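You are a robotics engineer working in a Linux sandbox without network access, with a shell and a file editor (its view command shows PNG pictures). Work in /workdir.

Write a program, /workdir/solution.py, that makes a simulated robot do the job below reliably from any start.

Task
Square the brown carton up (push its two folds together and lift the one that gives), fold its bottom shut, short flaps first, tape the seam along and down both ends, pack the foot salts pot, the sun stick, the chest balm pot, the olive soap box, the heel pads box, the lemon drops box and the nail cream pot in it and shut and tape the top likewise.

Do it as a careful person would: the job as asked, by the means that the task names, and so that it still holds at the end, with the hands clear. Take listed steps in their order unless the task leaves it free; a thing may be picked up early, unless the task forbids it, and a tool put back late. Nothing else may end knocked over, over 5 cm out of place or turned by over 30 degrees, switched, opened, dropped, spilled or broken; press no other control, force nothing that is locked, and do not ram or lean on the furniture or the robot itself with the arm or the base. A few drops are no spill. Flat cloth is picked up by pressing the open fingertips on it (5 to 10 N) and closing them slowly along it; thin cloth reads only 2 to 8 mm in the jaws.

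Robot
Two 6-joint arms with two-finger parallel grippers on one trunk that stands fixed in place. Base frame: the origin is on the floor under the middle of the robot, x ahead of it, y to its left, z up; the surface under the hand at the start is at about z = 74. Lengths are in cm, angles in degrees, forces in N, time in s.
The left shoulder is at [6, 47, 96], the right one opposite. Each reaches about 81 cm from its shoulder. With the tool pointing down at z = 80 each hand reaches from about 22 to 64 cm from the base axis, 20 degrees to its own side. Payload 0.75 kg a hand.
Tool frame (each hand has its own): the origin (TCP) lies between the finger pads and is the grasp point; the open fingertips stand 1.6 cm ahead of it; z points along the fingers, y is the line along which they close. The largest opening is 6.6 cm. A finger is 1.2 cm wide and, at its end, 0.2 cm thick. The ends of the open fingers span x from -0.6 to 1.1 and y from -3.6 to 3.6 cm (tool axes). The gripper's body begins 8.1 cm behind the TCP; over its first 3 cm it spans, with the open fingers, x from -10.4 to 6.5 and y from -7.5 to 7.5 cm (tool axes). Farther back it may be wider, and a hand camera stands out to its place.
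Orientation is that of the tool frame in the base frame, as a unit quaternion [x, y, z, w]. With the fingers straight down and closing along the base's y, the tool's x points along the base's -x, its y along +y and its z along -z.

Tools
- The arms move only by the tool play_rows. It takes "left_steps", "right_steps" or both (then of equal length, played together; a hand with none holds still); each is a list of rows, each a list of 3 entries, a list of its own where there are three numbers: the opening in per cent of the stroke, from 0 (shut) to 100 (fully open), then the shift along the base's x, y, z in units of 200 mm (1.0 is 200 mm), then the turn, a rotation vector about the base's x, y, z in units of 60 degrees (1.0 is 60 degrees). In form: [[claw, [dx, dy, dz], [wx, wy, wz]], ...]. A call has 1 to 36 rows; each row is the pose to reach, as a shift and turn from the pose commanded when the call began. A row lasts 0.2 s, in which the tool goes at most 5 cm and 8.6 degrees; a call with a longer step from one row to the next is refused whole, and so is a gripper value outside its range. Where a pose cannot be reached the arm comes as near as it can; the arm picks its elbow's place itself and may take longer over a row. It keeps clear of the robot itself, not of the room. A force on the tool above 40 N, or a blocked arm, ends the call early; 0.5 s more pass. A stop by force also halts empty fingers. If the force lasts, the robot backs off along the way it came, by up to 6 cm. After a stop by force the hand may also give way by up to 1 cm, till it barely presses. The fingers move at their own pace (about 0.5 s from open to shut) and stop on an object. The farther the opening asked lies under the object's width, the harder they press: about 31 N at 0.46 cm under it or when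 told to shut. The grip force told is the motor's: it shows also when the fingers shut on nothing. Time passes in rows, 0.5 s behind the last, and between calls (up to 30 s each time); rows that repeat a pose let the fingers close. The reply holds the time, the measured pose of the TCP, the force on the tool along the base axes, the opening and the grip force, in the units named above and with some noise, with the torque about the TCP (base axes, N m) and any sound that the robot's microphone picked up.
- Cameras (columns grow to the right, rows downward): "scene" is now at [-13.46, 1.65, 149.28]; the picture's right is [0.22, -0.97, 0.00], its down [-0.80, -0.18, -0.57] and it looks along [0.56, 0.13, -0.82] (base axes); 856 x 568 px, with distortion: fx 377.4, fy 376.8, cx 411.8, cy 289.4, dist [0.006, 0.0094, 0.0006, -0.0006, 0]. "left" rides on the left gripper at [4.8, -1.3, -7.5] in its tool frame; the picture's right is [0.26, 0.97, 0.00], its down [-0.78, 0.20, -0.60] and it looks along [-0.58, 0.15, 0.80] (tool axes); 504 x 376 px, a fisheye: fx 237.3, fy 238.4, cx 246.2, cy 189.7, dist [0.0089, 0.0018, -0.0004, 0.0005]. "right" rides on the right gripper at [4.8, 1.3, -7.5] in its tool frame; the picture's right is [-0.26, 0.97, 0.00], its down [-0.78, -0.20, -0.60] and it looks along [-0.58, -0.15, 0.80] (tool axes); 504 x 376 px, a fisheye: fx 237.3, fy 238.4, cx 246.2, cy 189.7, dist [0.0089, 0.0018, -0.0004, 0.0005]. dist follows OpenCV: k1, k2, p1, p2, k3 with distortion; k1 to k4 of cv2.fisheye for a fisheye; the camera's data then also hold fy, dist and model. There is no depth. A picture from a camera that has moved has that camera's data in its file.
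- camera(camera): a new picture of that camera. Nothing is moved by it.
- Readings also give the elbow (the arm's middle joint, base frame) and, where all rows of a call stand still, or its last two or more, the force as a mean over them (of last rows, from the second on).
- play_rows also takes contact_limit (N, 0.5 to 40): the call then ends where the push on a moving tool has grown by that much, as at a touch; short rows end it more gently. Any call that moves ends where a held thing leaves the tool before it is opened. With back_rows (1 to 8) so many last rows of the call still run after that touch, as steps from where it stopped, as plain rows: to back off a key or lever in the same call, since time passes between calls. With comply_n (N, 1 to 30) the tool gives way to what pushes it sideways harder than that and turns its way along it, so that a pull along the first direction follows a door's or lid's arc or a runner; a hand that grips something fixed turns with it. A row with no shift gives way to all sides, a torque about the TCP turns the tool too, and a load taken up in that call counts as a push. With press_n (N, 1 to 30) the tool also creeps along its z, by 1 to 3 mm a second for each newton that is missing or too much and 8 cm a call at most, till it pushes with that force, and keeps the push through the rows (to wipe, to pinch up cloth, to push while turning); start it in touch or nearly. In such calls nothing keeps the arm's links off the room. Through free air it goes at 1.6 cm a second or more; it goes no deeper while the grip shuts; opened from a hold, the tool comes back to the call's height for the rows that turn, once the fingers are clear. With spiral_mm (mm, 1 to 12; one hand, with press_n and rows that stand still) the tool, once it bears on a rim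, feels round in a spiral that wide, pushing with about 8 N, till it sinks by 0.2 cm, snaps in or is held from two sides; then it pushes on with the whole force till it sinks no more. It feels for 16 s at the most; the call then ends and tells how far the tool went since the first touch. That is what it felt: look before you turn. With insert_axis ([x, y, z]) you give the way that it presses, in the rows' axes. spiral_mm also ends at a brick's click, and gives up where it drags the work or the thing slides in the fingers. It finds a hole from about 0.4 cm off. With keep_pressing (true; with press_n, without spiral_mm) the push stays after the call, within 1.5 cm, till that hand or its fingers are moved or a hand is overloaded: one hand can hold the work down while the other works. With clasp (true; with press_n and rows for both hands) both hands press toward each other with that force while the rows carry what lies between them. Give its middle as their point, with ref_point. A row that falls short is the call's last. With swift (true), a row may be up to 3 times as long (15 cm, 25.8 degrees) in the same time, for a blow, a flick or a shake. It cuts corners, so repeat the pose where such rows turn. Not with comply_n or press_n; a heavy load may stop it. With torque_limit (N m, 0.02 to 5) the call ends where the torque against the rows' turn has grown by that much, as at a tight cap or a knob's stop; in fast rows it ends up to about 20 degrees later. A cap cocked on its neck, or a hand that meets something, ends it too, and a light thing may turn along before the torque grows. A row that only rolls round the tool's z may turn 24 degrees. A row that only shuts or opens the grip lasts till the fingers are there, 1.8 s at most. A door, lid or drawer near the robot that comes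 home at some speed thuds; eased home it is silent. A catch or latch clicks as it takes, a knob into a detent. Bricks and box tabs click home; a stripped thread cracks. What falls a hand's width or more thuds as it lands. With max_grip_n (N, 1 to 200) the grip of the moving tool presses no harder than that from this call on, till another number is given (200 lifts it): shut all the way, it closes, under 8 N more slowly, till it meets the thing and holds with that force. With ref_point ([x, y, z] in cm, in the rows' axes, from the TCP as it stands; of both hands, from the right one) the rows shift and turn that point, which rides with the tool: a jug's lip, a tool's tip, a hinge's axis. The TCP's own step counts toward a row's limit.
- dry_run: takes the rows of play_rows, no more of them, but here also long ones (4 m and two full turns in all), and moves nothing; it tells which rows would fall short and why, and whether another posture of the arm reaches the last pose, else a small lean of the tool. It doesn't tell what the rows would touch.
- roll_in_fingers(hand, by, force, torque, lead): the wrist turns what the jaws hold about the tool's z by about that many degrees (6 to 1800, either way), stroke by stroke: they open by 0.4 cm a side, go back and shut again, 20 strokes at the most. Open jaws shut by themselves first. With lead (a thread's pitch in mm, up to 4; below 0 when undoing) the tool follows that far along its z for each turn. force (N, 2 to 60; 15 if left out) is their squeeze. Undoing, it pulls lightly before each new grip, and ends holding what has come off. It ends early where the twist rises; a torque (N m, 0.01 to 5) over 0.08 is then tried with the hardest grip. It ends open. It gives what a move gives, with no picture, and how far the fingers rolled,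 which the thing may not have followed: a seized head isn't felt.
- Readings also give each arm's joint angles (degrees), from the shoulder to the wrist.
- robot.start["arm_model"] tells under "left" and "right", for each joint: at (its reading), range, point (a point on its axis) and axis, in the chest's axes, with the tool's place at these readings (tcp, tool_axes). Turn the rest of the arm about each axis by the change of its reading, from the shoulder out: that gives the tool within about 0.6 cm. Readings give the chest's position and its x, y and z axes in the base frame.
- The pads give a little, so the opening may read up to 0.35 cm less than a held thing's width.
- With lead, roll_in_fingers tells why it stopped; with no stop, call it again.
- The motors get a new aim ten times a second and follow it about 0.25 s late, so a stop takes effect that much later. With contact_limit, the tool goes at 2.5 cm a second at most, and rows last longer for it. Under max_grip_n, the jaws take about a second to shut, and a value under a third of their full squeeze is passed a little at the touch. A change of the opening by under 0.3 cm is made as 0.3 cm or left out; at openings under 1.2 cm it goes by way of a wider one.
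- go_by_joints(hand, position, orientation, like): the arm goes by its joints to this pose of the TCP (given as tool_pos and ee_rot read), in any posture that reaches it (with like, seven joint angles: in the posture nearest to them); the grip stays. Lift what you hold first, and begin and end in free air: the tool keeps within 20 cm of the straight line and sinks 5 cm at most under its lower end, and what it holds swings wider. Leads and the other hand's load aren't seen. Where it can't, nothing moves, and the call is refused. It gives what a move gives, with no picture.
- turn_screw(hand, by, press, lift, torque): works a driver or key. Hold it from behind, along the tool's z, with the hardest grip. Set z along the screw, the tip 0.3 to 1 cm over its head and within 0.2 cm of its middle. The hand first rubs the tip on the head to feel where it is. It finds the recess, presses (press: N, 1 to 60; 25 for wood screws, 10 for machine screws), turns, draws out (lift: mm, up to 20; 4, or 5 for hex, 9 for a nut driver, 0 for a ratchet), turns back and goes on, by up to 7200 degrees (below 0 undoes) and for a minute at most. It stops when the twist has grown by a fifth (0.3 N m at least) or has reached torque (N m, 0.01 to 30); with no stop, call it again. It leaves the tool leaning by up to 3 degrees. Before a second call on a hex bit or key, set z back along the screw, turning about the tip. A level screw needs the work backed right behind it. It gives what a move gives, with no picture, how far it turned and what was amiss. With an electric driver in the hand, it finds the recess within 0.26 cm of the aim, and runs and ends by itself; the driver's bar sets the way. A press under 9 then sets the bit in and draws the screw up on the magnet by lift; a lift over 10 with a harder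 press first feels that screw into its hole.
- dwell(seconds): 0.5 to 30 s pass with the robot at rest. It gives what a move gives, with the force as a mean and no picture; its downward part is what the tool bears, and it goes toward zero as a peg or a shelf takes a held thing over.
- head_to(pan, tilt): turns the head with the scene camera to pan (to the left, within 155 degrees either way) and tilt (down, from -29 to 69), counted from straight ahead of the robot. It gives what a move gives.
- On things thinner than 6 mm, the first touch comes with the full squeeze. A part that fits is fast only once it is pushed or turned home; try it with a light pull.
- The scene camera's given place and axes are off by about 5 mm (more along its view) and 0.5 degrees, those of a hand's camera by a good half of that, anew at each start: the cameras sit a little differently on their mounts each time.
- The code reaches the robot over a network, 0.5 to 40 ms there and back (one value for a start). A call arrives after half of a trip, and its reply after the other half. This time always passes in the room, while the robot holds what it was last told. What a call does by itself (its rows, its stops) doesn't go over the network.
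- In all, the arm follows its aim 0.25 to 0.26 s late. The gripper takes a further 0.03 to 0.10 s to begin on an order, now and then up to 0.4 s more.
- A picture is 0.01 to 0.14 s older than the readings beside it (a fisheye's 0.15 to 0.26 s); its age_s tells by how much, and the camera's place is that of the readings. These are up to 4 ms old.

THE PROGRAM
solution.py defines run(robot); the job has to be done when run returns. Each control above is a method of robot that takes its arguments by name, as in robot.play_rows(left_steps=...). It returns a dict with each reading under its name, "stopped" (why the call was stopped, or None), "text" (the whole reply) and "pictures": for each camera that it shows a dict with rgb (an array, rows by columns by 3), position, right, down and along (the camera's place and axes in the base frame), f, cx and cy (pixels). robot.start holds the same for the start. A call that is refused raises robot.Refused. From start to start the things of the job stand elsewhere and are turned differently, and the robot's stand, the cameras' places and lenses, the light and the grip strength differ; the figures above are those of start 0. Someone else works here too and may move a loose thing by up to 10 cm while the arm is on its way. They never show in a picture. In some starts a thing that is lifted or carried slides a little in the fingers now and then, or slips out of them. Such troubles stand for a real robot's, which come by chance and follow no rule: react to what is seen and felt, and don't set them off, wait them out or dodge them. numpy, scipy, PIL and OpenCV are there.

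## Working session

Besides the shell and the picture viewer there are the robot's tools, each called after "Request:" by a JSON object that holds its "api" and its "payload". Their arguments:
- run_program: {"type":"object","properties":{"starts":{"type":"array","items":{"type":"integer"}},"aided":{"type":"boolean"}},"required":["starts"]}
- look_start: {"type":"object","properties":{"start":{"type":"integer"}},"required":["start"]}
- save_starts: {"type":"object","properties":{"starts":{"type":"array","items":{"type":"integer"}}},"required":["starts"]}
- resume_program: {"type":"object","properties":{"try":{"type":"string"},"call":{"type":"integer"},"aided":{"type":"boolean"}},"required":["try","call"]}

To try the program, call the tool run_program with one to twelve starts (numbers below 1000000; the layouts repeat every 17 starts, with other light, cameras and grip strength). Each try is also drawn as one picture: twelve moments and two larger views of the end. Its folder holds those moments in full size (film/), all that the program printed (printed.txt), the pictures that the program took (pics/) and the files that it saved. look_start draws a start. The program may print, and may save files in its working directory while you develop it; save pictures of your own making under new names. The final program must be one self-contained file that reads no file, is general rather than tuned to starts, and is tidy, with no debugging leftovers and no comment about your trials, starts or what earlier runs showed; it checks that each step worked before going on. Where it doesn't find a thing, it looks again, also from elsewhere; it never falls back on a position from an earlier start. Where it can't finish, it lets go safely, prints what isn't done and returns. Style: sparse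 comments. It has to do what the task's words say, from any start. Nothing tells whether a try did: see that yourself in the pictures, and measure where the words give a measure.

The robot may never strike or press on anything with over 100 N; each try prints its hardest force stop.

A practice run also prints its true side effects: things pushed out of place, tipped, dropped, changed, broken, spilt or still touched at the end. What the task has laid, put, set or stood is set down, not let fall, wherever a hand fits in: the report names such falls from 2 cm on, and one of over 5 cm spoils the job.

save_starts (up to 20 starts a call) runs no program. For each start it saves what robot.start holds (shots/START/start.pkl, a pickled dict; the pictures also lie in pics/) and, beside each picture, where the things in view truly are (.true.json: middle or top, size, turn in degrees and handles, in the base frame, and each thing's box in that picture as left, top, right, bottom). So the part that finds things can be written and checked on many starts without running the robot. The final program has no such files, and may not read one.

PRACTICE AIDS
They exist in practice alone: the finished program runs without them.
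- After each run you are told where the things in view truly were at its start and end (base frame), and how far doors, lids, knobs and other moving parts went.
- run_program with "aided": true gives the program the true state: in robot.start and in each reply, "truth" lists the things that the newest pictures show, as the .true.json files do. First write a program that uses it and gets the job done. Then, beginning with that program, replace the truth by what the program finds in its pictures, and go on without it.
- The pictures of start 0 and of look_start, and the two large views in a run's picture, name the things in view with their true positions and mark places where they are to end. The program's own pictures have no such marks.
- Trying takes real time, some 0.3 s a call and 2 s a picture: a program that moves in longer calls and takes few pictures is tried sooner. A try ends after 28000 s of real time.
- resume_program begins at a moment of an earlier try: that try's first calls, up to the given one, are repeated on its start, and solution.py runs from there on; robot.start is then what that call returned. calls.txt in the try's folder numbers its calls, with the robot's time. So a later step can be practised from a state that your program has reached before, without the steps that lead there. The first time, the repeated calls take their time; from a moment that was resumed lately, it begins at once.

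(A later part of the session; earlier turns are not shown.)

View /workdir/v/a.png

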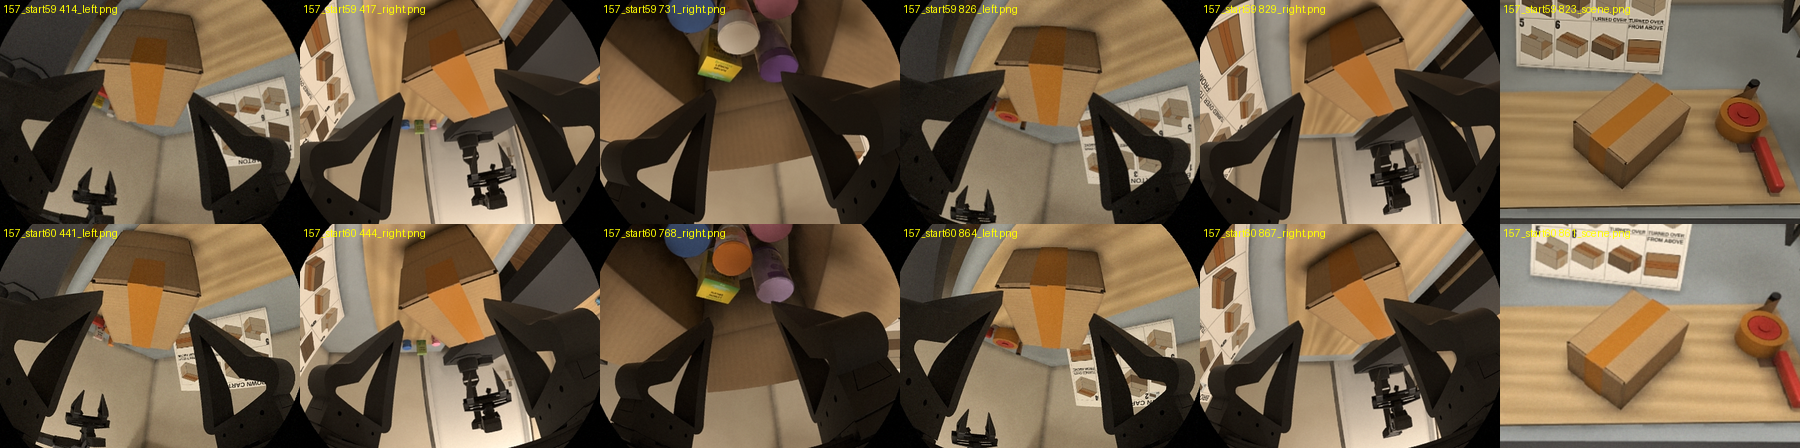

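Request:
{"api": "run_program", "payload": {"starts": [61,62,63,64,65,66,67,68,69,70,71,72]}}

```text
start 61: the program ran to its end; ended at 1365 s after 835 calls; force stops 0; side effects: none; picture: runs/158_start61/film.png
truly, at the start (base frame, cm): foot salts pot middle [70.1, 21.8, 77.7], turned 72.0 degrees; brown carton inside top [36.7, 8.5, 82.7], turned -89.0 degrees; sun stick middle [51.7, -22.4, 78.8], turned -165.0 degrees; chest balm pot middle [47.2, 36.0, 77.0], turned 31.0 degrees; olive soap box middle [34.9, 35.7, 78.6], turned -119.0 degrees; heel pads box middle [61.7, -5.1, 76.3], turned -89.0 degrees; lemon drops box middle [29.6, -26.9, 77.9], turned 7.0 degrees; nail cream pot middle [39.9, 23.8, 77.4], turned -113.0 degrees; brown carton back bottom flap middle [32.6, -6.6, 76.0], turned to 0.0 degrees (shut 90.0, open 0.0); brown carton back wall middle [41.5, -6.4, 76.0], turned to 178.0 degrees (shut 90.0, open 0.0); brown carton front bottom flap middle [32.2, 8.4, 75.1], turned to 0.0 degrees (shut 90.0, open 0.0); brown carton left bottom flap middle [32.5, 11.9, 75.7], turned to 0.0 degrees (shut 90.0, open 0.0); packing board middle [41.3, 1.1, 74.4], turned -89.0 degrees; brown carton left wall middle [41.0, 12.1, 75.7], turned to 2.0 degrees (shut 90.0, open 0.0); brown carton back top flap middle [50.4, -6.2, 76.0], turned to 0.0 degrees (shut 90.0, open 0.0); brown carton front top flap middle [50.0, 8.8, 75.1], turned to 0.0 degrees (shut 90.0, open 0.0)
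truly, at the end (base frame, cm): brown carton middle [46.6, -6.4, 80.1], turned -46.0 degrees; red tape gun middle [42.7, -37.9, 77.8], turned 1.0 degrees; brown carton back top flap middle [38.4, -14.5, 85.2], turned to 90.2 degrees (shut 90.0, open 0.0); brown carton back wall middle [35.6, -17.1, 80.1], turned to 90.4 degrees (shut 90.0, open 0.0); brown carton front top flap middle [43.9, -9.1, 85.2], turned to 90.2 degrees (shut 90.0, open 0.0); brown carton left top flap middle [36.0, -6.5, 84.8], turned to 89.9 degrees (shut 90.0, open 0.0)
truly, parts that move: brown carton back bottom flap turns from 90 (shut) to 0 (open) degrees: 0 at the start, -8.3 to 90.3 on the way, 90.1 at the end; brown carton back wall turns from 90 (shut) to 0 (open) degrees: 178 at the start, 45 to 178 on the way, 90.4 at the end; brown carton front bottom flap turns from 90 (shut) to 0 (open) degrees: 0 at the start, -4.2 to 90.3 on the way, 90 at the end; brown carton left bottom flap turns from 90 (shut) to 0 (open) degrees: 0 at the start, 0 to 112 on the way, 89.8 at the end; brown carton left wall turns from 90 (shut) to 0 (open) degrees: 2 at the start, 2 to 96.6 on the way, 89.6 at the end; brown carton back top flap turns from 90 (shut) to 0 (open) degrees: 0 at the start, -101.9 to 90.3 on the way, 90.2 at the end; brown carton front top flap turns from 90 (shut) to 0 (open) degrees: 0 at the start, -92.6 to 90.3 on the way, 90.2 at the end; brown carton left top flap turns from 90 (shut) to 0 (open) degrees: 0 at the start, 0 to 101.7 on the way, 89.9 at the end
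Once more: the foot salts pot is not where it was.
Once more: the hand missed the heel pads box.
The carton is packed, shut and taped.

start 62: the program ran to its end; ended at 1281 s after 772 calls; force stops 0; side effects: none; picture: runs/158_start62/film.png
truly, at the start (base frame, cm): foot salts pot middle [65.3, 24.2, 77.7], turned -146.0 degrees; brown carton inside top [31.6, 4.3, 82.7], turned -89.0 degrees; sun stick middle [45.9, -26.5, 78.8], turned 3.0 degrees; chest balm pot middle [41.8, 32.9, 77.0], turned -137.0 degrees; olive soap box middle [30.7, 31.7, 78.6], turned 161.0 degrees; heel pads box middle [59.6, -22.9, 75.4], turned 88.0 degrees; lemon drops box middle [26.0, -27.9, 77.9], turned -58.0 degrees; nail cream pot middle [36.2, 21.4, 77.4], turned -169.0 degrees; brown carton back wall middle [36.4, -10.5, 76.0], turned to 178.0 degrees (shut 90.0, open 0.0); brown carton back bottom flap middle [27.5, -10.7, 76.0], turned to 0.0 degrees (shut 90.0, open 0.0); brown carton back top flap middle [45.3, -10.3, 76.0], turned to 0.0 degrees (shut 90.0, open 0.0); packing board middle [36.2, -3.0, 74.4], turned -89.0 degrees; brown carton front bottom flap middle [27.1, 4.2, 75.1], turned to 0.0 degrees (shut 90.0, open 0.0); brown carton left wall middle [35.9, 8.0, 75.7], turned to 2.0 degrees (shut 90.0, open 0.0); brown carton left bottom flap middle [27.5, 7.8, 75.7], turned to 0.0 degrees (shut 90.0, open 0.0); brown carton front top flap middle [44.9, 4.7, 75.1], turned to 0.0 degrees (shut 90.0, open 0.0)
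truly, at the end (base frame, cm): brown carton middle [47.5, -6.8, 80.1], turned -46.0 degrees; red tape gun middle [37.5, -42.2, 77.8], turned 1.0 degrees; brown carton back top flap middle [39.2, -14.9, 85.2], turned to 90.2 degrees (shut 90.0, open 0.0); brown carton back wall middle [36.5, -17.5, 80.1], turned to 90.1 degrees (shut 90.0, open 0.0); brown carton front top flap middle [44.8, -9.5, 85.2], turned to 90.3 degrees (shut 90.0, open 0.0); brown carton left top flap middle [36.8, -6.9, 84.8], turned to 90.0 degrees (shut 90.0, open 0.0)
truly, parts that move: brown carton back wall turns from 90 (shut) to 0 (open) degrees: 178 at the start, 45 to 178 on the way, 90.1 at the end; brown carton back bottom flap turns from 90 (shut) to 0 (open) degrees: 0 at the start, -8.1 to 90.3 on the way, 90 at the end; brown carton back top flap turns from 90 (shut) to 0 (open) degrees: 0 at the start, -98.6 to 90.3 on the way, 90.2 at the end; brown carton front bottom flap turns from 90 (shut) to 0 (open) degrees: 0 at the start, -2 to 90.3 on the way, 90 at the end; brown carton left wall turns from 90 (shut) to 0 (open) degrees: 2 at the start, 2 to 97.2 on the way, 89.9 at the end; brown carton left bottom flap turns from 90 (shut) to 0 (open) degrees: 0 at the start, 0 to 111.8 on the way, 89.8 at the end; brown carton front top flap turns from 90 (shut) to 0 (open) degrees: 0 at the start, -86.9 to 90.3 on the way, 90.3 at the end; brown carton left top flap turns from 90 (shut) to 0 (open) degrees: 0 at the start, 0 to 101.7 on the way, 90 at the end
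The carton is packed, shut and taped.

start 63: the program ran to its end; ended at 1370 s after 832 calls; force stops 0; side effects: none; picture: runs/158_start63/film.png
truly, at the start (base frame, cm): foot salts pot middle [45.0, 29.9, 78.6], turned -25.0 degrees; brown carton inside top [32.0, 4.0, 82.7], turned -89.0 degrees; sun stick middle [47.2, -26.2, 78.8], turned 165.0 degrees; chest balm pot middle [52.6, 4.8, 77.0], turned -6.0 degrees; olive soap box middle [31.5, 29.5, 78.6], turned 118.0 degrees; heel pads box middle [41.0, -27.1, 78.4], turned -112.0 degrees; lemon drops box middle [32.2, -28.3, 77.9], turned -3.0 degrees; nail cream pot middle [31.4, 19.5, 77.4], turned 164.0 degrees; brown carton back wall middle [36.8, -10.9, 76.0], turned to 178.0 degrees (shut 90.0, open 0.0); brown carton back top flap middle [45.7, -10.7, 76.0], turned to 0.0 degrees (shut 90.0, open 0.0); brown carton back bottom flap middle [28.0, -11.1, 76.0], turned to 0.0 degrees (shut 90.0, open 0.0); brown carton left bottom flap middle [27.9, 7.4, 75.7], turned to 0.0 degrees (shut 90.0, open 0.0); brown carton left wall middle [36.4, 7.6, 75.7], turned to 2.0 degrees (shut 90.0, open 0.0); packing board middle [36.7, -3.4, 74.4], turned -89.0 degrees; brown carton front bottom flap middle [27.6, 3.9, 75.1], turned to 0.0 degrees (shut 90.0, open 0.0); brown carton left top flap middle [44.9, 7.8, 75.7], turned to 0.0 degrees (shut 90.0, open 0.0)
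truly, at the end (base frame, cm): brown carton middle [46.9, -5.5, 80.1], turned -45.0 degrees; red tape gun middle [38.7, -42.5, 77.8], turned 0.0 degrees; brown carton back top flap middle [38.8, -13.7, 85.2], turned to 90.2 degrees (shut 90.0, open 0.0); brown carton right top flap middle [46.7, -16.2, 84.8], turned to 89.9 degrees (shut 90.0, open 0.0); brown carton back wall middle [36.1, -16.4, 80.1], turned to 90.2 degrees (shut 90.0, open 0.0); brown carton front top flap middle [44.2, -8.2, 85.2], turned to 90.2 degrees (shut 90.0, open 0.0); brown carton left top flap middle [36.3, -5.7, 84.8], turned to 89.9 degrees (shut 90.0, open 0.0)
truly, parts that move: brown carton back wall turns from 90 (shut) to 0 (open) degrees: 178 at the start, 45 to 178 on the way, 90.2 at the end; brown carton back top flap turns from 90 (shut) to 0 (open) degrees: 0 at the start, -99.1 to 90.3 on the way, 90.2 at the end; brown carton back bottom flap turns from 90 (shut) to 0 (open) degrees: 0 at the start, -7.1 to 90.3 on the way, 90.1 at the end; brown carton left bottom flap turns from 90 (shut) to 0 (open) degrees: 0 at the start, 0 to 111.6 on the way, 89.8 at the end; brown carton left wall turns from 90 (shut) to 0 (open) degrees: 2 at the start, 2 to 135 on the way, 89.8 at the end; brown carton front bottom flap turns from 90 (shut) to 0 (open) degrees: 0 at the start, -1.7 to 90.3 on the way, 90 at the end; brown carton left top flap turns from 90 (shut) to 0 (open) degrees: 0 at the start, 0 to 101.7 on the way, 89.9 at the end; brown carton front top flap turns from 90 (shut) to 0 (open) degrees: 0 at the start, -88.7 to 90.3 on the way, 90.2 at the end
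Once more: the lemon drops box slipped.
Once more: the lemon drops box slipped.
Once more: the lemon drops box slipped.
The carton is packed, shut and taped.

start 64: the program ran to its end; ended at 1388 s after 835 calls; force stops 0; side effects: none; picture: runs/158_start64/film.png
truly, at the start (base frame, cm): foot salts pot middle [48.1, 21.2, 78.6], turned -136.0 degrees; brown carton inside top [32.7, 5.1, 82.7], turned -90.0 degrees; sun stick middle [57.5, -7.2, 76.8], turned -108.0 degrees; chest balm pot middle [47.1, 31.7, 77.0], turned -175.0 degrees; olive soap box middle [39.3, 19.7, 78.6], turned 123.0 degrees; heel pads box middle [68.1, -26.4, 77.5], turned -40.0 degrees; lemon drops box middle [30.7, -26.7, 77.9], turned -137.0 degrees; nail cream pot middle [27.2, 28.2, 77.4], turned 122.0 degrees; brown carton back wall middle [37.0, -9.9, 76.0], turned to 178.0 degrees (shut 90.0, open 0.0); brown carton back bottom flap middle [28.1, -9.8, 76.0], turned to 0.0 degrees (shut 90.0, open 0.0); packing board middle [37.1, -2.4, 74.4], turned -90.0 degrees; brown carton back top flap middle [45.9, -9.9, 76.0], turned to 0.0 degrees (shut 90.0, open 0.0); brown carton front bottom flap middle [28.3, 5.2, 75.1], turned to 0.0 degrees (shut 90.0, open 0.0); brown carton left wall middle [37.2, 8.6, 75.7], turned to 2.0 degrees (shut 90.0, open 0.0); brown carton left bottom flap middle [28.7, 8.7, 75.7], turned to 0.0 degrees (shut 90.0, open 0.0); brown carton front top flap middle [46.0, 5.0, 75.1], turned to 0.0 degrees (shut 90.0, open 0.0)
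truly, at the end (base frame, cm): brown carton middle [46.4, -6.7, 80.1], turned -46.0 degrees; red tape gun middle [37.1, -41.6, 77.8], turned -1.0 degrees; brown carton back top flap middle [38.5, -15.1, 85.2], turned to 90.2 degrees (shut 90.0, open 0.0); brown carton back wall middle [35.7, -17.7, 80.1], turned to 92.0 degrees (shut 90.0, open 0.0); brown carton front top flap middle [43.7, -9.3, 85.2], turned to 90.2 degrees (shut 90.0, open 0.0); brown carton left top flap middle [36.1, -6.8, 84.8], turned to 89.9 degrees (shut 90.0, open 0.0)
truly, parts that move: brown carton back wall turns from 90 (shut) to 0 (open) degrees: 178 at the start, 45 to 178 on the way, 92 at the end; brown carton back bottom flap turns from 90 (shut) to 0 (open) degrees: 0 at the start, -1.4 to 90.3 on the way, 90 at the end; brown carton back top flap turns from 90 (shut) to 0 (open) degrees: 0 at the start, -100 to 90.3 on the way, 90.2 at the end; brown carton front bottom flap turns from 90 (shut) to 0 (open) degrees: 0 at the start, -2.9 to 90.3 on the way, 90 at the end; brown carton left wall turns from 90 (shut) to 0 (open) degrees: 2 at the start, 2 to 135 on the way, 88 at the end; brown carton left bottom flap turns from 90 (shut) to 0 (open) degrees: 0 at the start, 0 to 111.7 on the way, 89.8 at the end; brown carton front top flap turns from 90 (shut) to 0 (open) degrees: 0 at the start, -92.8 to 90.3 on the way, 90.2 at the end; brown carton left top flap turns from 90 (shut) to 0 (open) degrees: 0 at the start, 0 to 101.8 on the way, 89.9 at the end
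Once more: the lemon drops box is not where it was.
The carton is packed, shut and taped.

start 65: the program ran to its end; ended at 1311 s after 765 calls; force stops 0; side effects: none; picture: runs/158_start65/film.png
truly, at the start (base frame, cm): brown carton middle [42.5, 1.0, 75.1], turned -90.0 degrees; foot salts pot middle [66.0, 24.2, 76.3], turned -97.0 degrees; brown carton inside top [38.0, 1.0, 82.7], turned -90.0 degrees; sun stick middle [62.6, -26.8, 77.9], turned -169.0 degrees; chest balm pot middle [54.2, 29.3, 77.0], turned 79.0 degrees; olive soap box middle [43.5, 15.7, 78.6], turned 162.0 degrees; heel pads box middle [56.0, -32.5, 78.4], turned -180.0 degrees; lemon drops box middle [40.5, -30.8, 77.9], turned 2.0 degrees; nail cream pot middle [31.6, 23.2, 77.4], turned -135.0 degrees; brown carton left wall middle [42.5, 4.5, 75.7], turned to 2.0 degrees (shut 90.0, open 0.0); brown carton left bottom flap middle [34.0, 4.5, 75.7], turned to 0.0 degrees (shut 90.0, open 0.0); brown carton front bottom flap middle [33.6, 1.0, 75.1], turned to 0.0 degrees (shut 90.0, open 0.0); brown carton left top flap middle [51.0, 4.5, 75.7], turned to 0.0 degrees (shut 90.0, open 0.0); brown carton back bottom flap middle [33.6, -14.0, 76.0], turned to 0.0 degrees (shut 90.0, open 0.0); brown carton front top flap middle [51.4, 1.0, 75.1], turned to 0.0 degrees (shut 90.0, open 0.0); brown carton back wall middle [42.5, -14.0, 76.0], turned to 178.0 degrees (shut 90.0, open 0.0)
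truly, at the end (base frame, cm): brown carton middle [46.5, -6.5, 80.1], turned -45.0 degrees; red tape gun middle [42.8, -45.7, 77.8], turned -1.0 degrees; brown carton back top flap middle [38.7, -15.1, 85.2], turned to 90.2 degrees (shut 90.0, open 0.0); brown carton back wall middle [36.0, -17.8, 80.1], turned to 92.2 degrees (shut 90.0, open 0.0); brown carton front top flap middle [43.8, -9.2, 85.2], turned to 90.3 degrees (shut 90.0, open 0.0); brown carton left top flap middle [36.1, -6.9, 84.8], turned to 89.9 degrees (shut 90.0, open 0.0)
truly, parts that move: brown carton left wall turns from 90 (shut) to 0 (open) degrees: 2 at the start, 2 to 96.7 on the way, 87.8 at the end; brown carton left bottom flap turns from 90 (shut) to 0 (open) degrees: 0 at the start, 0 to 111.9 on the way, 89.8 at the end; brown carton front bottom flap turns from 90 (shut) to 0 (open) degrees: 0 at the start, -4.1 to 90.3 on the way, 90.1 at the end; brown carton left top flap turns from 90 (shut) to 0 (open) degrees: 0 at the start, 0 to 101.7 on the way, 89.9 at the end; brown carton back bottom flap turns from 90 (shut) to 0 (open) degrees: 0 at the start, -1.3 to 90.3 on the way, 90.1 at the end; brown carton front top flap turns from 90 (shut) to 0 (open) degrees: 0 at the start, -87.2 to 90.3 on the way, 90.3 at the end; brown carton back wall turns from 90 (shut) to 0 (open) degrees: 178 at the start, 45 to 178 on the way, 92.2 at the end; brown carton back top flap turns from 90 (shut) to 0 (open) degrees: 0 at the start, -100 to 90.3 on the way, 90.2 at the end
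The carton is packed, shut and taped.

start 66: the program ran to its end; ended at 1423 s after 851 calls; force stops 0; side effects: none; picture: runs/158_start66/film.png
truly, at the start (base frame, cm): foot salts pot middle [58.1, 13.4, 78.6], turned 45.0 degrees; brown carton inside top [37.1, 8.5, 82.7], turned -87.0 degrees; sun stick middle [54.0, -19.0, 78.8], turned -73.0 degrees; chest balm pot middle [56.1, 28.3, 77.0], turned 117.0 degrees; olive soap box middle [32.4, 35.1, 78.6], turned -33.0 degrees; heel pads box middle [50.7, -25.6, 78.4], turned -128.0 degrees; lemon drops box middle [30.8, -24.6, 77.9], turned 125.0 degrees; nail cream pot middle [37.9, 29.1, 77.4], turned -82.0 degrees; brown carton back bottom flap middle [33.4, -6.7, 76.0], turned to 0.0 degrees (shut 90.0, open 0.0); brown carton back wall middle [42.3, -6.2, 76.0], turned to 178.0 degrees (shut 90.0, open 0.0); packing board middle [41.9, 1.3, 74.4], turned -87.0 degrees; brown carton back top flap middle [51.2, -5.7, 76.0], turned to 0.0 degrees (shut 90.0, open 0.0); brown carton front bottom flap middle [32.7, 8.3, 75.1], turned to 0.0 degrees (shut 90.0, open 0.0); brown carton left bottom flap middle [32.9, 11.8, 75.7], turned to 0.0 degrees (shut 90.0, open 0.0); brown carton left wall middle [41.3, 12.3, 75.7], turned to 2.0 degrees (shut 90.0, open 0.0); brown carton front top flap middle [50.4, 9.2, 75.1], turned to 0.0 degrees (shut 90.0, open 0.0)
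truly, at the end (base frame, cm): brown carton middle [47.5, -6.1, 80.1], turned -45.0 degrees; red tape gun middle [44.9, -37.6, 77.8], turned 3.0 degrees; brown carton back top flap middle [39.3, -14.2, 85.2], turned to 90.2 degrees (shut 90.0, open 0.0); brown carton back wall middle [36.6, -16.9, 80.1], turned to 90.3 degrees (shut 90.0, open 0.0); brown carton front top flap middle [44.8, -8.8, 85.2], turned to 90.3 degrees (shut 90.0, open 0.0); brown carton left top flap middle [36.9, -6.2, 84.8], turned to 89.9 degrees (shut 90.0, open 0.0)
truly, parts that move: brown carton back bottom flap turns from 90 (shut) to 0 (open) degrees: 0 at the start, -7.8 to 90.3 on the way, 90.1 at the end; brown carton back wall turns from 90 (shut) to 0 (open) degrees: 178 at the start, 45 to 178 on the way, 90.3 at the end; brown carton back top flap turns from 90 (shut) to 0 (open) degrees: 0 at the start, -99 to 90.3 on the way, 90.2 at the end; brown carton front bottom flap turns from 90 (shut) to 0 (open) degrees: 0 at the start, -1.5 to 90.3 on the way, 90 at the end; brown carton left bottom flap turns from 90 (shut) to 0 (open) degrees: 0 at the start, 0 to 111.8 on the way, 89.8 at the end; brown carton left wall turns from 90 (shut) to 0 (open) degrees: 2 at the start, 2 to 96.1 on the way, 89.7 at the end; brown carton front top flap turns from 90 (shut) to 0 (open) degrees: 0 at the start, -91 to 90.3 on the way, 90.3 at the end; brown carton left top flap turns from 90 (shut) to 0 (open) degrees: 0 at the start, 0 to 101.8 on the way, 89.9 at the end
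Once more: the hand missed the nail cream pot.
The carton is packed, shut and taped.

start 67: the program ran to its end; ended at 1334 s after 789 calls; force stops 0; side effects: none; picture: runs/158_start67/film.png
truly, at the start (base frame, cm): foot salts pot middle [64.9, 20.9, 76.2], turned 83.0 degrees; brown carton inside top [38.0, 1.0, 82.7], turned -90.0 degrees; sun stick middle [65.3, -14.8, 75.7], turned -92.0 degrees; chest balm pot middle [59.3, -4.7, 77.0], turned -84.0 degrees; olive soap box middle [44.5, 25.8, 78.6], turned -173.0 degrees; heel pads box middle [53.6, -30.3, 78.4], turned 52.0 degrees; lemon drops box middle [30.8, -34.2, 77.9], turned 11.0 degrees; nail cream pot middle [35.2, 22.0, 77.4], turned 6.0 degrees; brown carton back bottom flap middle [33.6, -14.0, 76.0], turned to 0.0 degrees (shut 90.0, open 0.0); brown carton left bottom flap middle [34.0, 4.5, 75.7], turned to 0.0 degrees (shut 90.0, open 0.0); brown carton front bottom flap middle [33.6, 1.0, 75.1], turned to 0.0 degrees (shut 90.0, open 0.0); brown carton left wall middle [42.5, 4.5, 75.7], turned to 2.0 degrees (shut 90.0, open 0.0); brown carton back wall middle [42.5, -14.0, 76.0], turned to 178.0 degrees (shut 90.0, open 0.0); packing board middle [42.5, -6.5, 74.4], turned -90.0 degrees; brown carton left top flap middle [51.0, 4.5, 75.7], turned to 0.0 degrees (shut 90.0, open 0.0); brown carton back top flap middle [51.4, -14.0, 76.0], turned to 0.0 degrees (shut 90.0, open 0.0)
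truly, at the end (base frame, cm): brown carton middle [47.2, -5.6, 80.1], turned -45.0 degrees; red tape gun middle [43.2, -45.8, 77.8], turned -1.0 degrees; brown carton back top flap middle [39.0, -13.7, 85.2], turned to 90.2 degrees (shut 90.0, open 0.0); brown carton back wall middle [36.3, -16.4, 80.1], turned to 90.2 degrees (shut 90.0, open 0.0); brown carton front top flap middle [44.4, -8.3, 85.2], turned to 90.2 degrees (shut 90.0, open 0.0); brown carton left top flap middle [36.5, -5.8, 84.8], turned to 89.9 degrees (shut 90.0, open 0.0)
truly, parts that move: brown carton back bottom flap turns from 90 (shut) to 0 (open) degrees: 0 at the start, -18.9 to 90.3 on the way, 90.1 at the end; brown carton left bottom flap turns from 90 (shut) to 0 (open) degrees: 0 at the start, 0 to 111.8 on the way, 89.8 at the end; brown carton front bottom flap turns from 90 (shut) to 0 (open) degrees: 0 at the start, -26.6 to 90.3 on the way, 90 at the end; brown carton left wall turns from 90 (shut) to 0 (open) degrees: 2 at the start, 2 to 97.3 on the way, 89.8 at the end; brown carton back wall turns from 90 (shut) to 0 (open) degrees: 178 at the start, 45 to 178 on the way, 90.2 at the end; brown carton left top flap turns from 90 (shut) to 0 (open) degrees: 0 at the start, 0 to 101.8 on the way, 89.9 at the end; brown carton back top flap turns from 90 (shut) to 0 (open) degrees: 0 at the start, -100.2 to 90.3 on the way, 90.2 at the end; brown carton front top flap turns from 90 (shut) to 0 (open) degrees: 0 at the start, -95.4 to 90.3 on the way, 90.2 at the end
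The carton is packed, shut and taped.

start 68: the program ran to its end; ended at 1486 s after 894 calls; force stops 0; side effects: none; picture: runs/158_start68/film.png
truly, at the start (base frame, cm): foot salts pot middle [58.0, 31.0, 78.6], turned 7.0 degrees; brown carton inside top [37.6, 3.8, 82.7], turned -90.0 degrees; sun stick middle [66.0, -32.1, 75.7], turned -95.0 degrees; chest balm pot middle [47.1, 28.7, 77.0], turned 162.0 degrees; olive soap box middle [39.6, 19.2, 78.6], turned -70.0 degrees; heel pads box middle [57.5, -9.6, 78.4], turned -106.0 degrees; lemon drops box middle [42.0, -31.5, 77.9], turned 17.0 degrees; nail cream pot middle [34.1, 29.8, 77.4], turned 127.0 degrees; brown carton back bottom flap middle [33.2, -11.2, 76.0], turned to 0.0 degrees (shut 90.0, open 0.0); brown carton back wall middle [42.1, -11.2, 76.0], turned to 178.0 degrees (shut 90.0, open 0.0); packing board middle [42.1, -3.7, 74.4], turned -90.0 degrees; brown carton left bottom flap middle [33.6, 7.3, 75.7], turned to 0.0 degrees (shut 90.0, open 0.0); brown carton front bottom flap middle [33.2, 3.8, 75.1], turned to 0.0 degrees (shut 90.0, open 0.0); brown carton back top flap middle [50.9, -11.2, 76.0], turned to 0.0 degrees (shut 90.0, open 0.0); brown carton left wall middle [42.1, 7.3, 75.7], turned to 2.0 degrees (shut 90.0, open 0.0); brown carton front top flap middle [51.0, 3.7, 75.1], turned to 0.0 degrees (shut 90.0, open 0.0)
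truly, at the end (base frame, cm): brown carton middle [46.4, -6.5, 80.1], turned -45.0 degrees; red tape gun middle [42.4, -43.2, 77.8], turned -1.0 degrees; brown carton back top flap middle [38.4, -14.9, 85.2], turned to 90.2 degrees (shut 90.0, open 0.0); brown carton back wall middle [35.7, -17.6, 80.1], turned to 91.5 degrees (shut 90.0, open 0.0); brown carton right wall middle [48.9, -20.0, 80.1], turned to 88.5 degrees (shut 90.0, open 0.0); brown carton front top flap middle [43.6, -9.2, 85.2], turned to 90.2 degrees (shut 90.0, open 0.0); brown carton left top flap middle [35.9, -6.8, 84.8], turned to 89.9 degrees (shut 90.0, open 0.0)
truly, parts that move: brown carton back bottom flap turns from 90 (shut) to 0 (open) degrees: 0 at the start, -1.4 to 90.3 on the way, 90.1 at the end; brown carton back wall turns from 90 (shut) to 0 (open) degrees: 178 at the start, 47.4 to 178 on the way, 91.5 at the end; brown carton left bottom flap turns from 90 (shut) to 0 (open) degrees: 0 at the start, 0 to 111.8 on the way, 89.8 at the end; brown carton front bottom flap turns from 90 (shut) to 0 (open) degrees: 0 at the start, -2.4 to 90.3 on the way, 90 at the end; brown carton back top flap turns from 90 (shut) to 0 (open) degrees: 0 at the start, -100.7 to 90.3 on the way, 90.2 at the end; brown carton left wall turns from 90 (shut) to 0 (open) degrees: 2 at the start, 2 to 132.6 on the way, 88.5 at the end; brown carton front top flap turns from 90 (shut) to 0 (open) degrees: 0 at the start, -89.9 to 90.3 on the way, 90.2 at the end; brown carton left top flap turns from 90 (shut) to 0 (open) degrees: 0 at the start, 0 to 101.7 on the way, 89.9 at the end
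Once more: the tape gun slipped.
The carton is packed, shut and taped.

start 69: the program ran to its end; ended at 1279 s after 780 calls; force stops 0; side effects: none; picture: runs/158_start69/film.png
truly, at the start (base frame, cm): foot salts pot middle [54.0, 7.9, 78.6], turned 25.0 degrees; brown carton inside top [33.0, 6.0, 82.7], turned -90.0 degrees; sun stick middle [52.0, -22.6, 78.8], turned -163.0 degrees; chest balm pot middle [62.3, 28.5, 76.1], turned -100.0 degrees; olive soap box middle [37.2, 33.1, 78.6], turned 13.0 degrees; heel pads box middle [65.8, -28.4, 77.5], turned 111.0 degrees; lemon drops box middle [29.6, -23.6, 77.9], turned 28.0 degrees; nail cream pot middle [40.5, 25.3, 77.4], turned 8.0 degrees; brown carton back bottom flap middle [28.6, -9.0, 76.0], turned to 0.0 degrees (shut 90.0, open 0.0); brown carton back wall middle [37.5, -9.0, 76.0], turned to 178.0 degrees (shut 90.0, open 0.0); packing board middle [37.5, -1.5, 74.4], turned -90.0 degrees; brown carton front bottom flap middle [28.6, 6.0, 75.1], turned to 0.0 degrees (shut 90.0, open 0.0); brown carton left bottom flap middle [29.0, 9.5, 75.7], turned to 0.0 degrees (shut 90.0, open 0.0); brown carton left wall middle [37.5, 9.5, 75.7], turned to 2.0 degrees (shut 90.0, open 0.0); brown carton back top flap middle [46.4, -9.0, 76.0], turned to 0.0 degrees (shut 90.0, open 0.0); brown carton left top flap middle [46.0, 9.5, 75.7], turned to 0.0 degrees (shut 90.0, open 0.0)
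truly, at the end (base frame, cm): brown carton middle [47.1, -6.3, 80.1], turned -46.0 degrees; red tape gun middle [37.1, -41.0, 77.8], turned -2.0 degrees; brown carton back top flap middle [38.8, -14.4, 85.2], turned to 90.2 degrees (shut 90.0, open 0.0); brown carton back wall middle [36.0, -17.0, 80.1], turned to 90.4 degrees (shut 90.0, open 0.0); brown carton front top flap middle [44.3, -9.0, 85.2], turned to 90.2 degrees (shut 90.0, open 0.0); brown carton left top flap middle [36.5, -6.3, 84.8], turned to 89.9 degrees (shut 90.0, open 0.0)
truly, parts that move: brown carton back bottom flap turns from 90 (shut) to 0 (open) degrees: 0 at the start, -14.1 to 90.4 on the way, 90.1 at the end; brown carton back wall turns from 90 (shut) to 0 (open) degrees: 178 at the start, 47.9 to 178 on the way, 90.4 at the end; brown carton front bottom flap turns from 90 (shut) to 0 (open) degrees: 0 at the start, -5.1 to 90.3 on the way, 90 at the end; brown carton left bottom flap turns from 90 (shut) to 0 (open) degrees: 0 at the start, 0 to 111.3 on the way, 89.8 at the end; brown carton left wall turns from 90 (shut) to 0 (open) degrees: 2 at the start, 2 to 97 on the way, 89.6 at the end; brown carton back top flap turns from 90 (shut) to 0 (open) degrees: 0 at the start, -98.7 to 90.3 on the way, 90.2 at the end; brown carton left top flap turns from 90 (shut) to 0 (open) degrees: 0 at the start, 0 to 101.7 on the way, 89.9 at the end; brown carton front top flap turns from 90 (shut) to 0 (open) degrees: 0 at the start, -95.2 to 90.3 on the way, 90.2 at the end
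Once more: the left arm finds no way to [35. 40. 85.].
Once more: the lemon drops box is not where it was.
The carton is packed, shut and taped.

start 70: the program ran to its end; ended at 1131 s after 725 calls; force stops 28, the hardest at 64 N; side effects: none; picture: runs/158_start70/film.png
truly, at the start (base frame, cm): foot salts pot middle [58.5, 2.2, 77.9], turned 83.0 degrees; brown carton inside top [33.0, 1.0, 82.7], turned -90.0 degrees; sun stick middle [53.9, -34.2, 78.8], turned -14.0 degrees; chest balm pot middle [51.5, 26.4, 77.0], turned 97.0 degrees; olive soap box middle [30.3, 26.1, 78.6], turned 143.0 degrees; heel pads box middle [57.8, -24.8, 77.2], turned -108.0 degrees; lemon drops box middle [27.2, -32.7, 77.9], turned -98.0 degrees; nail cream pot middle [37.4, 28.8, 77.4], turned -21.0 degrees; brown carton back wall middle [37.5, -14.0, 76.0], turned to 178.0 degrees (shut 90.0, open 0.0); brown carton back bottom flap middle [28.6, -14.0, 76.0], turned to 0.0 degrees (shut 90.0, open 0.0); packing board middle [37.5, -6.5, 74.4], turned -90.0 degrees; brown carton back top flap middle [46.4, -14.0, 76.0], turned to 0.0 degrees (shut 90.0, open 0.0); brown carton left bottom flap middle [29.0, 4.5, 75.7], turned to 0.0 degrees (shut 90.0, open 0.0); brown carton left wall middle [37.5, 4.5, 75.7], turned to 2.0 degrees (shut 90.0, open 0.0); brown carton front bottom flap middle [28.6, 1.0, 75.1], turned to 0.0 degrees (shut 90.0, open 0.0); brown carton left top flap middle [46.0, 4.5, 75.7], turned to 0.0 degrees (shut 90.0, open 0.0)
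truly, at the end (base frame, cm): foot salts pot middle [49.9, 35.9, 78.6], turned 68.0 degrees; brown carton inside top [33.2, 11.9, 82.7], turned -89.0 degrees; sun stick middle [50.9, -57.3, 77.9], turned -89.0 degrees; chest balm pot middle [51.6, 26.3, 77.0], turned 97.0 degrees; olive soap box middle [35.2, 33.9, 78.6], turned -170.0 degrees; heel pads box middle [26.5, -57.6, 77.5], turned 92.0 degrees; lemon drops box middle [42.3, -57.6, 77.0], turned 180.0 degrees; nail cream pot middle [42.3, 35.3, 77.4], turned 114.0 degrees; red tape gun middle [39.4, -47.2, 77.8], turned 2.0 degrees; brown carton left bottom flap middle [29.1, 15.4, 75.7], turned to 0.1 degrees (shut 90.0, open 0.0); brown carton left wall middle [37.6, 15.5, 75.7], turned to 2.0 degrees (shut 90.0, open 0.0); brown carton left top flap middle [46.1, 15.7, 75.7], turned to 0.1 degrees (shut 90.0, open 0.0); brown carton front bottom flap middle [28.8, 11.8, 75.1], turned to 0.1 degrees (shut 90.0, open 0.0)
truly, parts that move: brown carton back wall turns from 90 (shut) to 0 (open) degrees: 178 at the start, 178 to 178 on the way, 178 at the end; brown carton back bottom flap turns from 90 (shut) to 0 (open) degrees: 0 at the start, 0 to 0.1 on the way, 0.1 at the end; brown carton back top flap turns from 90 (shut) to 0 (open) degrees: 0 at the start, 0 to 0.1 on the way, 0.1 at the end; brown carton left bottom flap turns from 90 (shut) to 0 (open) degrees: 0 at the start, 0 to 0.1 on the way, 0.1 at the end; brown carton left wall turns from 90 (shut) to 0 (open) degrees: 2 at the start, 2 to 2 on the way, 2 at the end; brown carton front bottom flap turns from 90 (shut) to 0 (open) degrees: 0 at the start, 0 to 0.2 on the way, 0.1 at the end; brown carton left top flap turns from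 90 (shut) to 0 (open) degrees: 0 at the start, 0 to 0.1 on the way, 0.1 at the end; brown carton front top flap turns from 90 (shut) to 0 (open) degrees: 0 at the start, 0 to 0.1 on the way, 0 at the end
Once more: the carton does not open out.
Once more: the carton does not open out.
Once more: the carton does not open out.
Stopped, because the carton does not open out. Not done: squaring the carton up; standing it up; folding and taping its bottom; putting the tape gun by; turning the carton over; packing the goods; folding and taping the top; putting the tape gun back; drawing the hands back.

start 71: the program ran to its end; ended at 1375 s after 839 calls; force stops 0; side effects: none; picture: runs/158_start71/film.png
truly, at the start (base frame, cm): foot salts pot middle [63.8, 16.5, 77.7], turned -75.0 degrees; brown carton inside top [36.1, 1.3, 82.7], turned -88.0 degrees; sun stick middle [45.9, -31.3, 78.8], turned -70.0 degrees; chest balm pot middle [45.6, 22.1, 77.0], turned -33.0 degrees; olive soap box middle [37.2, 29.0, 78.6], turned -160.0 degrees; heel pads box middle [58.2, -21.8, 78.4], turned 118.0 degrees; lemon drops box middle [31.8, -27.7, 77.9], turned 34.0 degrees; nail cream pot middle [31.4, 22.3, 77.4], turned 12.0 degrees; brown carton back bottom flap middle [32.2, -13.8, 76.0], turned to 0.0 degrees (shut 90.0, open 0.0); brown carton back wall middle [41.1, -13.5, 76.0], turned to 178.0 degrees (shut 90.0, open 0.0); packing board middle [40.8, -6.1, 74.4], turned -88.0 degrees; brown carton front bottom flap middle [31.7, 1.2, 75.1], turned to 0.0 degrees (shut 90.0, open 0.0); brown carton back top flap middle [50.0, -13.3, 76.0], turned to 0.0 degrees (shut 90.0, open 0.0); brown carton left bottom flap middle [32.0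, 4.7, 75.7], turned to 0.0 degrees (shut 90.0, open 0.0); brown carton left wall middle [40.5, 4.9, 75.7], turned to 2.0 degrees (shut 90.0, open 0.0); brown carton front top flap middle [49.5, 1.7, 75.1], turned to 0.0 degrees (shut 90.0, open 0.0)
truly, at the end (base frame, cm): brown carton middle [47.1, -6.3, 80.1], turned -46.0 degrees; red tape gun middle [41.9, -45.3, 77.8], turned 0.0 degrees; brown carton back top flap middle [39.1, -14.7, 85.2], turned to 90.2 degrees (shut 90.0, open 0.0); brown carton back wall middle [36.4, -17.4, 80.1], turned to 91.6 degrees (shut 90.0, open 0.0); brown carton front top flap middle [44.4, -9.0, 85.2], turned to 90.2 degrees (shut 90.0, open 0.0); brown carton left top flap middle [36.6, -6.5, 84.8], turned to 89.9 degrees (shut 90.0, open 0.0)
truly, parts that move: brown carton back bottom flap turns from 90 (shut) to 0 (open) degrees: 0 at the start, -18.2 to 90.4 on the way, 90 at the end; brown carton back wall turns from 90 (shut) to 0 (open) degrees: 178 at the start, 45 to 178 on the way, 91.6 at the end; brown carton front bottom flap turns from 90 (shut) to 0 (open) degrees: 0 at the start, -23.5 to 90.3 on the way, 90 at the end; brown carton back top flap turns from 90 (shut) to 0 (open) degrees: 0 at the start, -100 to 90.3 on the way, 90.2 at the end; brown carton left bottom flap turns from 90 (shut) to 0 (open) degrees: 0 at the start, 0 to 112.1 on the way, 89.8 at the end; brown carton left wall turns from 90 (shut) to 0 (open) degrees: 2 at the start, 2 to 96.8 on the way, 88.4 at the end; brown carton front top flap turns from 90 (shut) to 0 (open) degrees: 0 at the start, -83 to 90.3 on the way, 90.2 at the end; brown carton left top flap turns from 90 (shut) to 0 (open) degrees: 0 at the start, 0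 to 101.8 on the way, 89.9 at the end
Once more: the chest balm pot is not where it was.
The carton is packed, shut and taped.

start 72: the program ran to its end; ended at 1289 s after 793 calls; force stops 0; side effects: none; picture: runs/158_start72/film.png
truly, at the start (base frame, cm): foot salts pot middle [58.7, -1.2, 78.6], turned -24.0 degrees; brown carton inside top [38.0, 6.0, 82.7], turned -90.0 degrees; sun stick middle [62.8, -23.2, 77.9], turned 92.0 degrees; chest balm pot middle [60.6, 33.2, 76.8], turned -178.0 degrees; olive soap box middle [33.7, 31.1, 78.6], turned 66.0 degrees; heel pads box middle [56.9, -26.5, 78.4], turned 78.0 degrees; lemon drops box middle [42.3, -29.1, 77.9], turned 69.0 degrees; nail cream pot middle [37.9, 22.3, 77.4], turned -175.0 degrees; brown carton left bottom flap middle [34.0, 9.5, 75.7], turned to 0.0 degrees (shut 90.0, open 0.0); brown carton back bottom flap middle [33.6, -9.0, 76.0], turned to 0.0 degrees (shut 90.0, open 0.0); brown carton front bottom flap middle [33.6, 6.0, 75.1], turned to 0.0 degrees (shut 90.0, open 0.0); brown carton left wall middle [42.5, 9.5, 75.7], turned to 2.0 degrees (shut 90.0, open 0.0); brown carton back wall middle [42.5, -9.0, 76.0], turned to 178.0 degrees (shut 90.0, open 0.0); packing board middle [42.5, -1.5, 74.4], turned -90.0 degrees; brown carton left top flap middle [51.0, 9.5, 75.7], turned to 0.0 degrees (shut 90.0, open 0.0); brown carton front top flap middle [51.4, 6.0, 75.1], turned to 0.0 degrees (shut 90.0, open 0.0)
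truly, at the end (base frame, cm): brown carton middle [47.6, -5.8, 80.1], turned -45.0 degrees; red tape gun middle [43.0, -40.6, 77.8], turned -1.0 degrees; brown carton back top flap middle [39.8, -14.3, 85.2], turned to 90.2 degrees (shut 90.0, open 0.0); brown carton back wall middle [37.0, -16.9, 80.1], turned to 91.7 degrees (shut 90.0, open 0.0); brown carton front top flap middle [44.9, -8.5, 85.2], turned to 90.2 degrees (shut 90.0, open 0.0); brown carton left top flap middle [37.2, -6.1, 84.8], turned to 89.9 degrees (shut 90.0, open 0.0)
truly, parts that move: brown carton left bottom flap turns from 90 (shut) to 0 (open) degrees: 0 at the start, 0 to 111.8 on the way, 89.8 at the end; brown carton back bottom flap turns from 90 (shut) to 0 (open) degrees: 0 at the start, -8.5 to 90.3 on the way, 90 at the end; brown carton front bottom flap turns from 90 (shut) to 0 (open) degrees: 0 at the start, -2.1 to 90.3 on the way, 90 at the end; brown carton left wall turns from 90 (shut) to 0 (open) degrees: 2 at the start, 2 to 96.4 on the way, 88.3 at the end; brown carton back wall turns from 90 (shut) to 0 (open) degrees: 178 at the start, 45 to 178 on the way, 91.7 at the end; brown carton left top flap turns from 90 (shut) to 0 (open) degrees: 0 at the start, 0 to 101.7 on the way, 89.9 at the end; brown carton front top flap turns from 90 (shut) to 0 (open) degrees: 0 at the start, -91.3 to 90.4 on the way, 90.2 at the end; brown carton back top flap turns from 90 (shut) to 0 (open) degrees: 0 at the start, -101.6 to 90.3 on the way, 90.2 at the end
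Once more: the olive soap box slipped.
The carton is packed, shut and taped.
```

```bash
cd /workdir && python fin.py 158 61 62 63 64 65 66 67 68 69 71 72; grep -n "stop" runs/158_start70/calls.txt | cut -c1-150 | head -32
```

```text
(no output)
```

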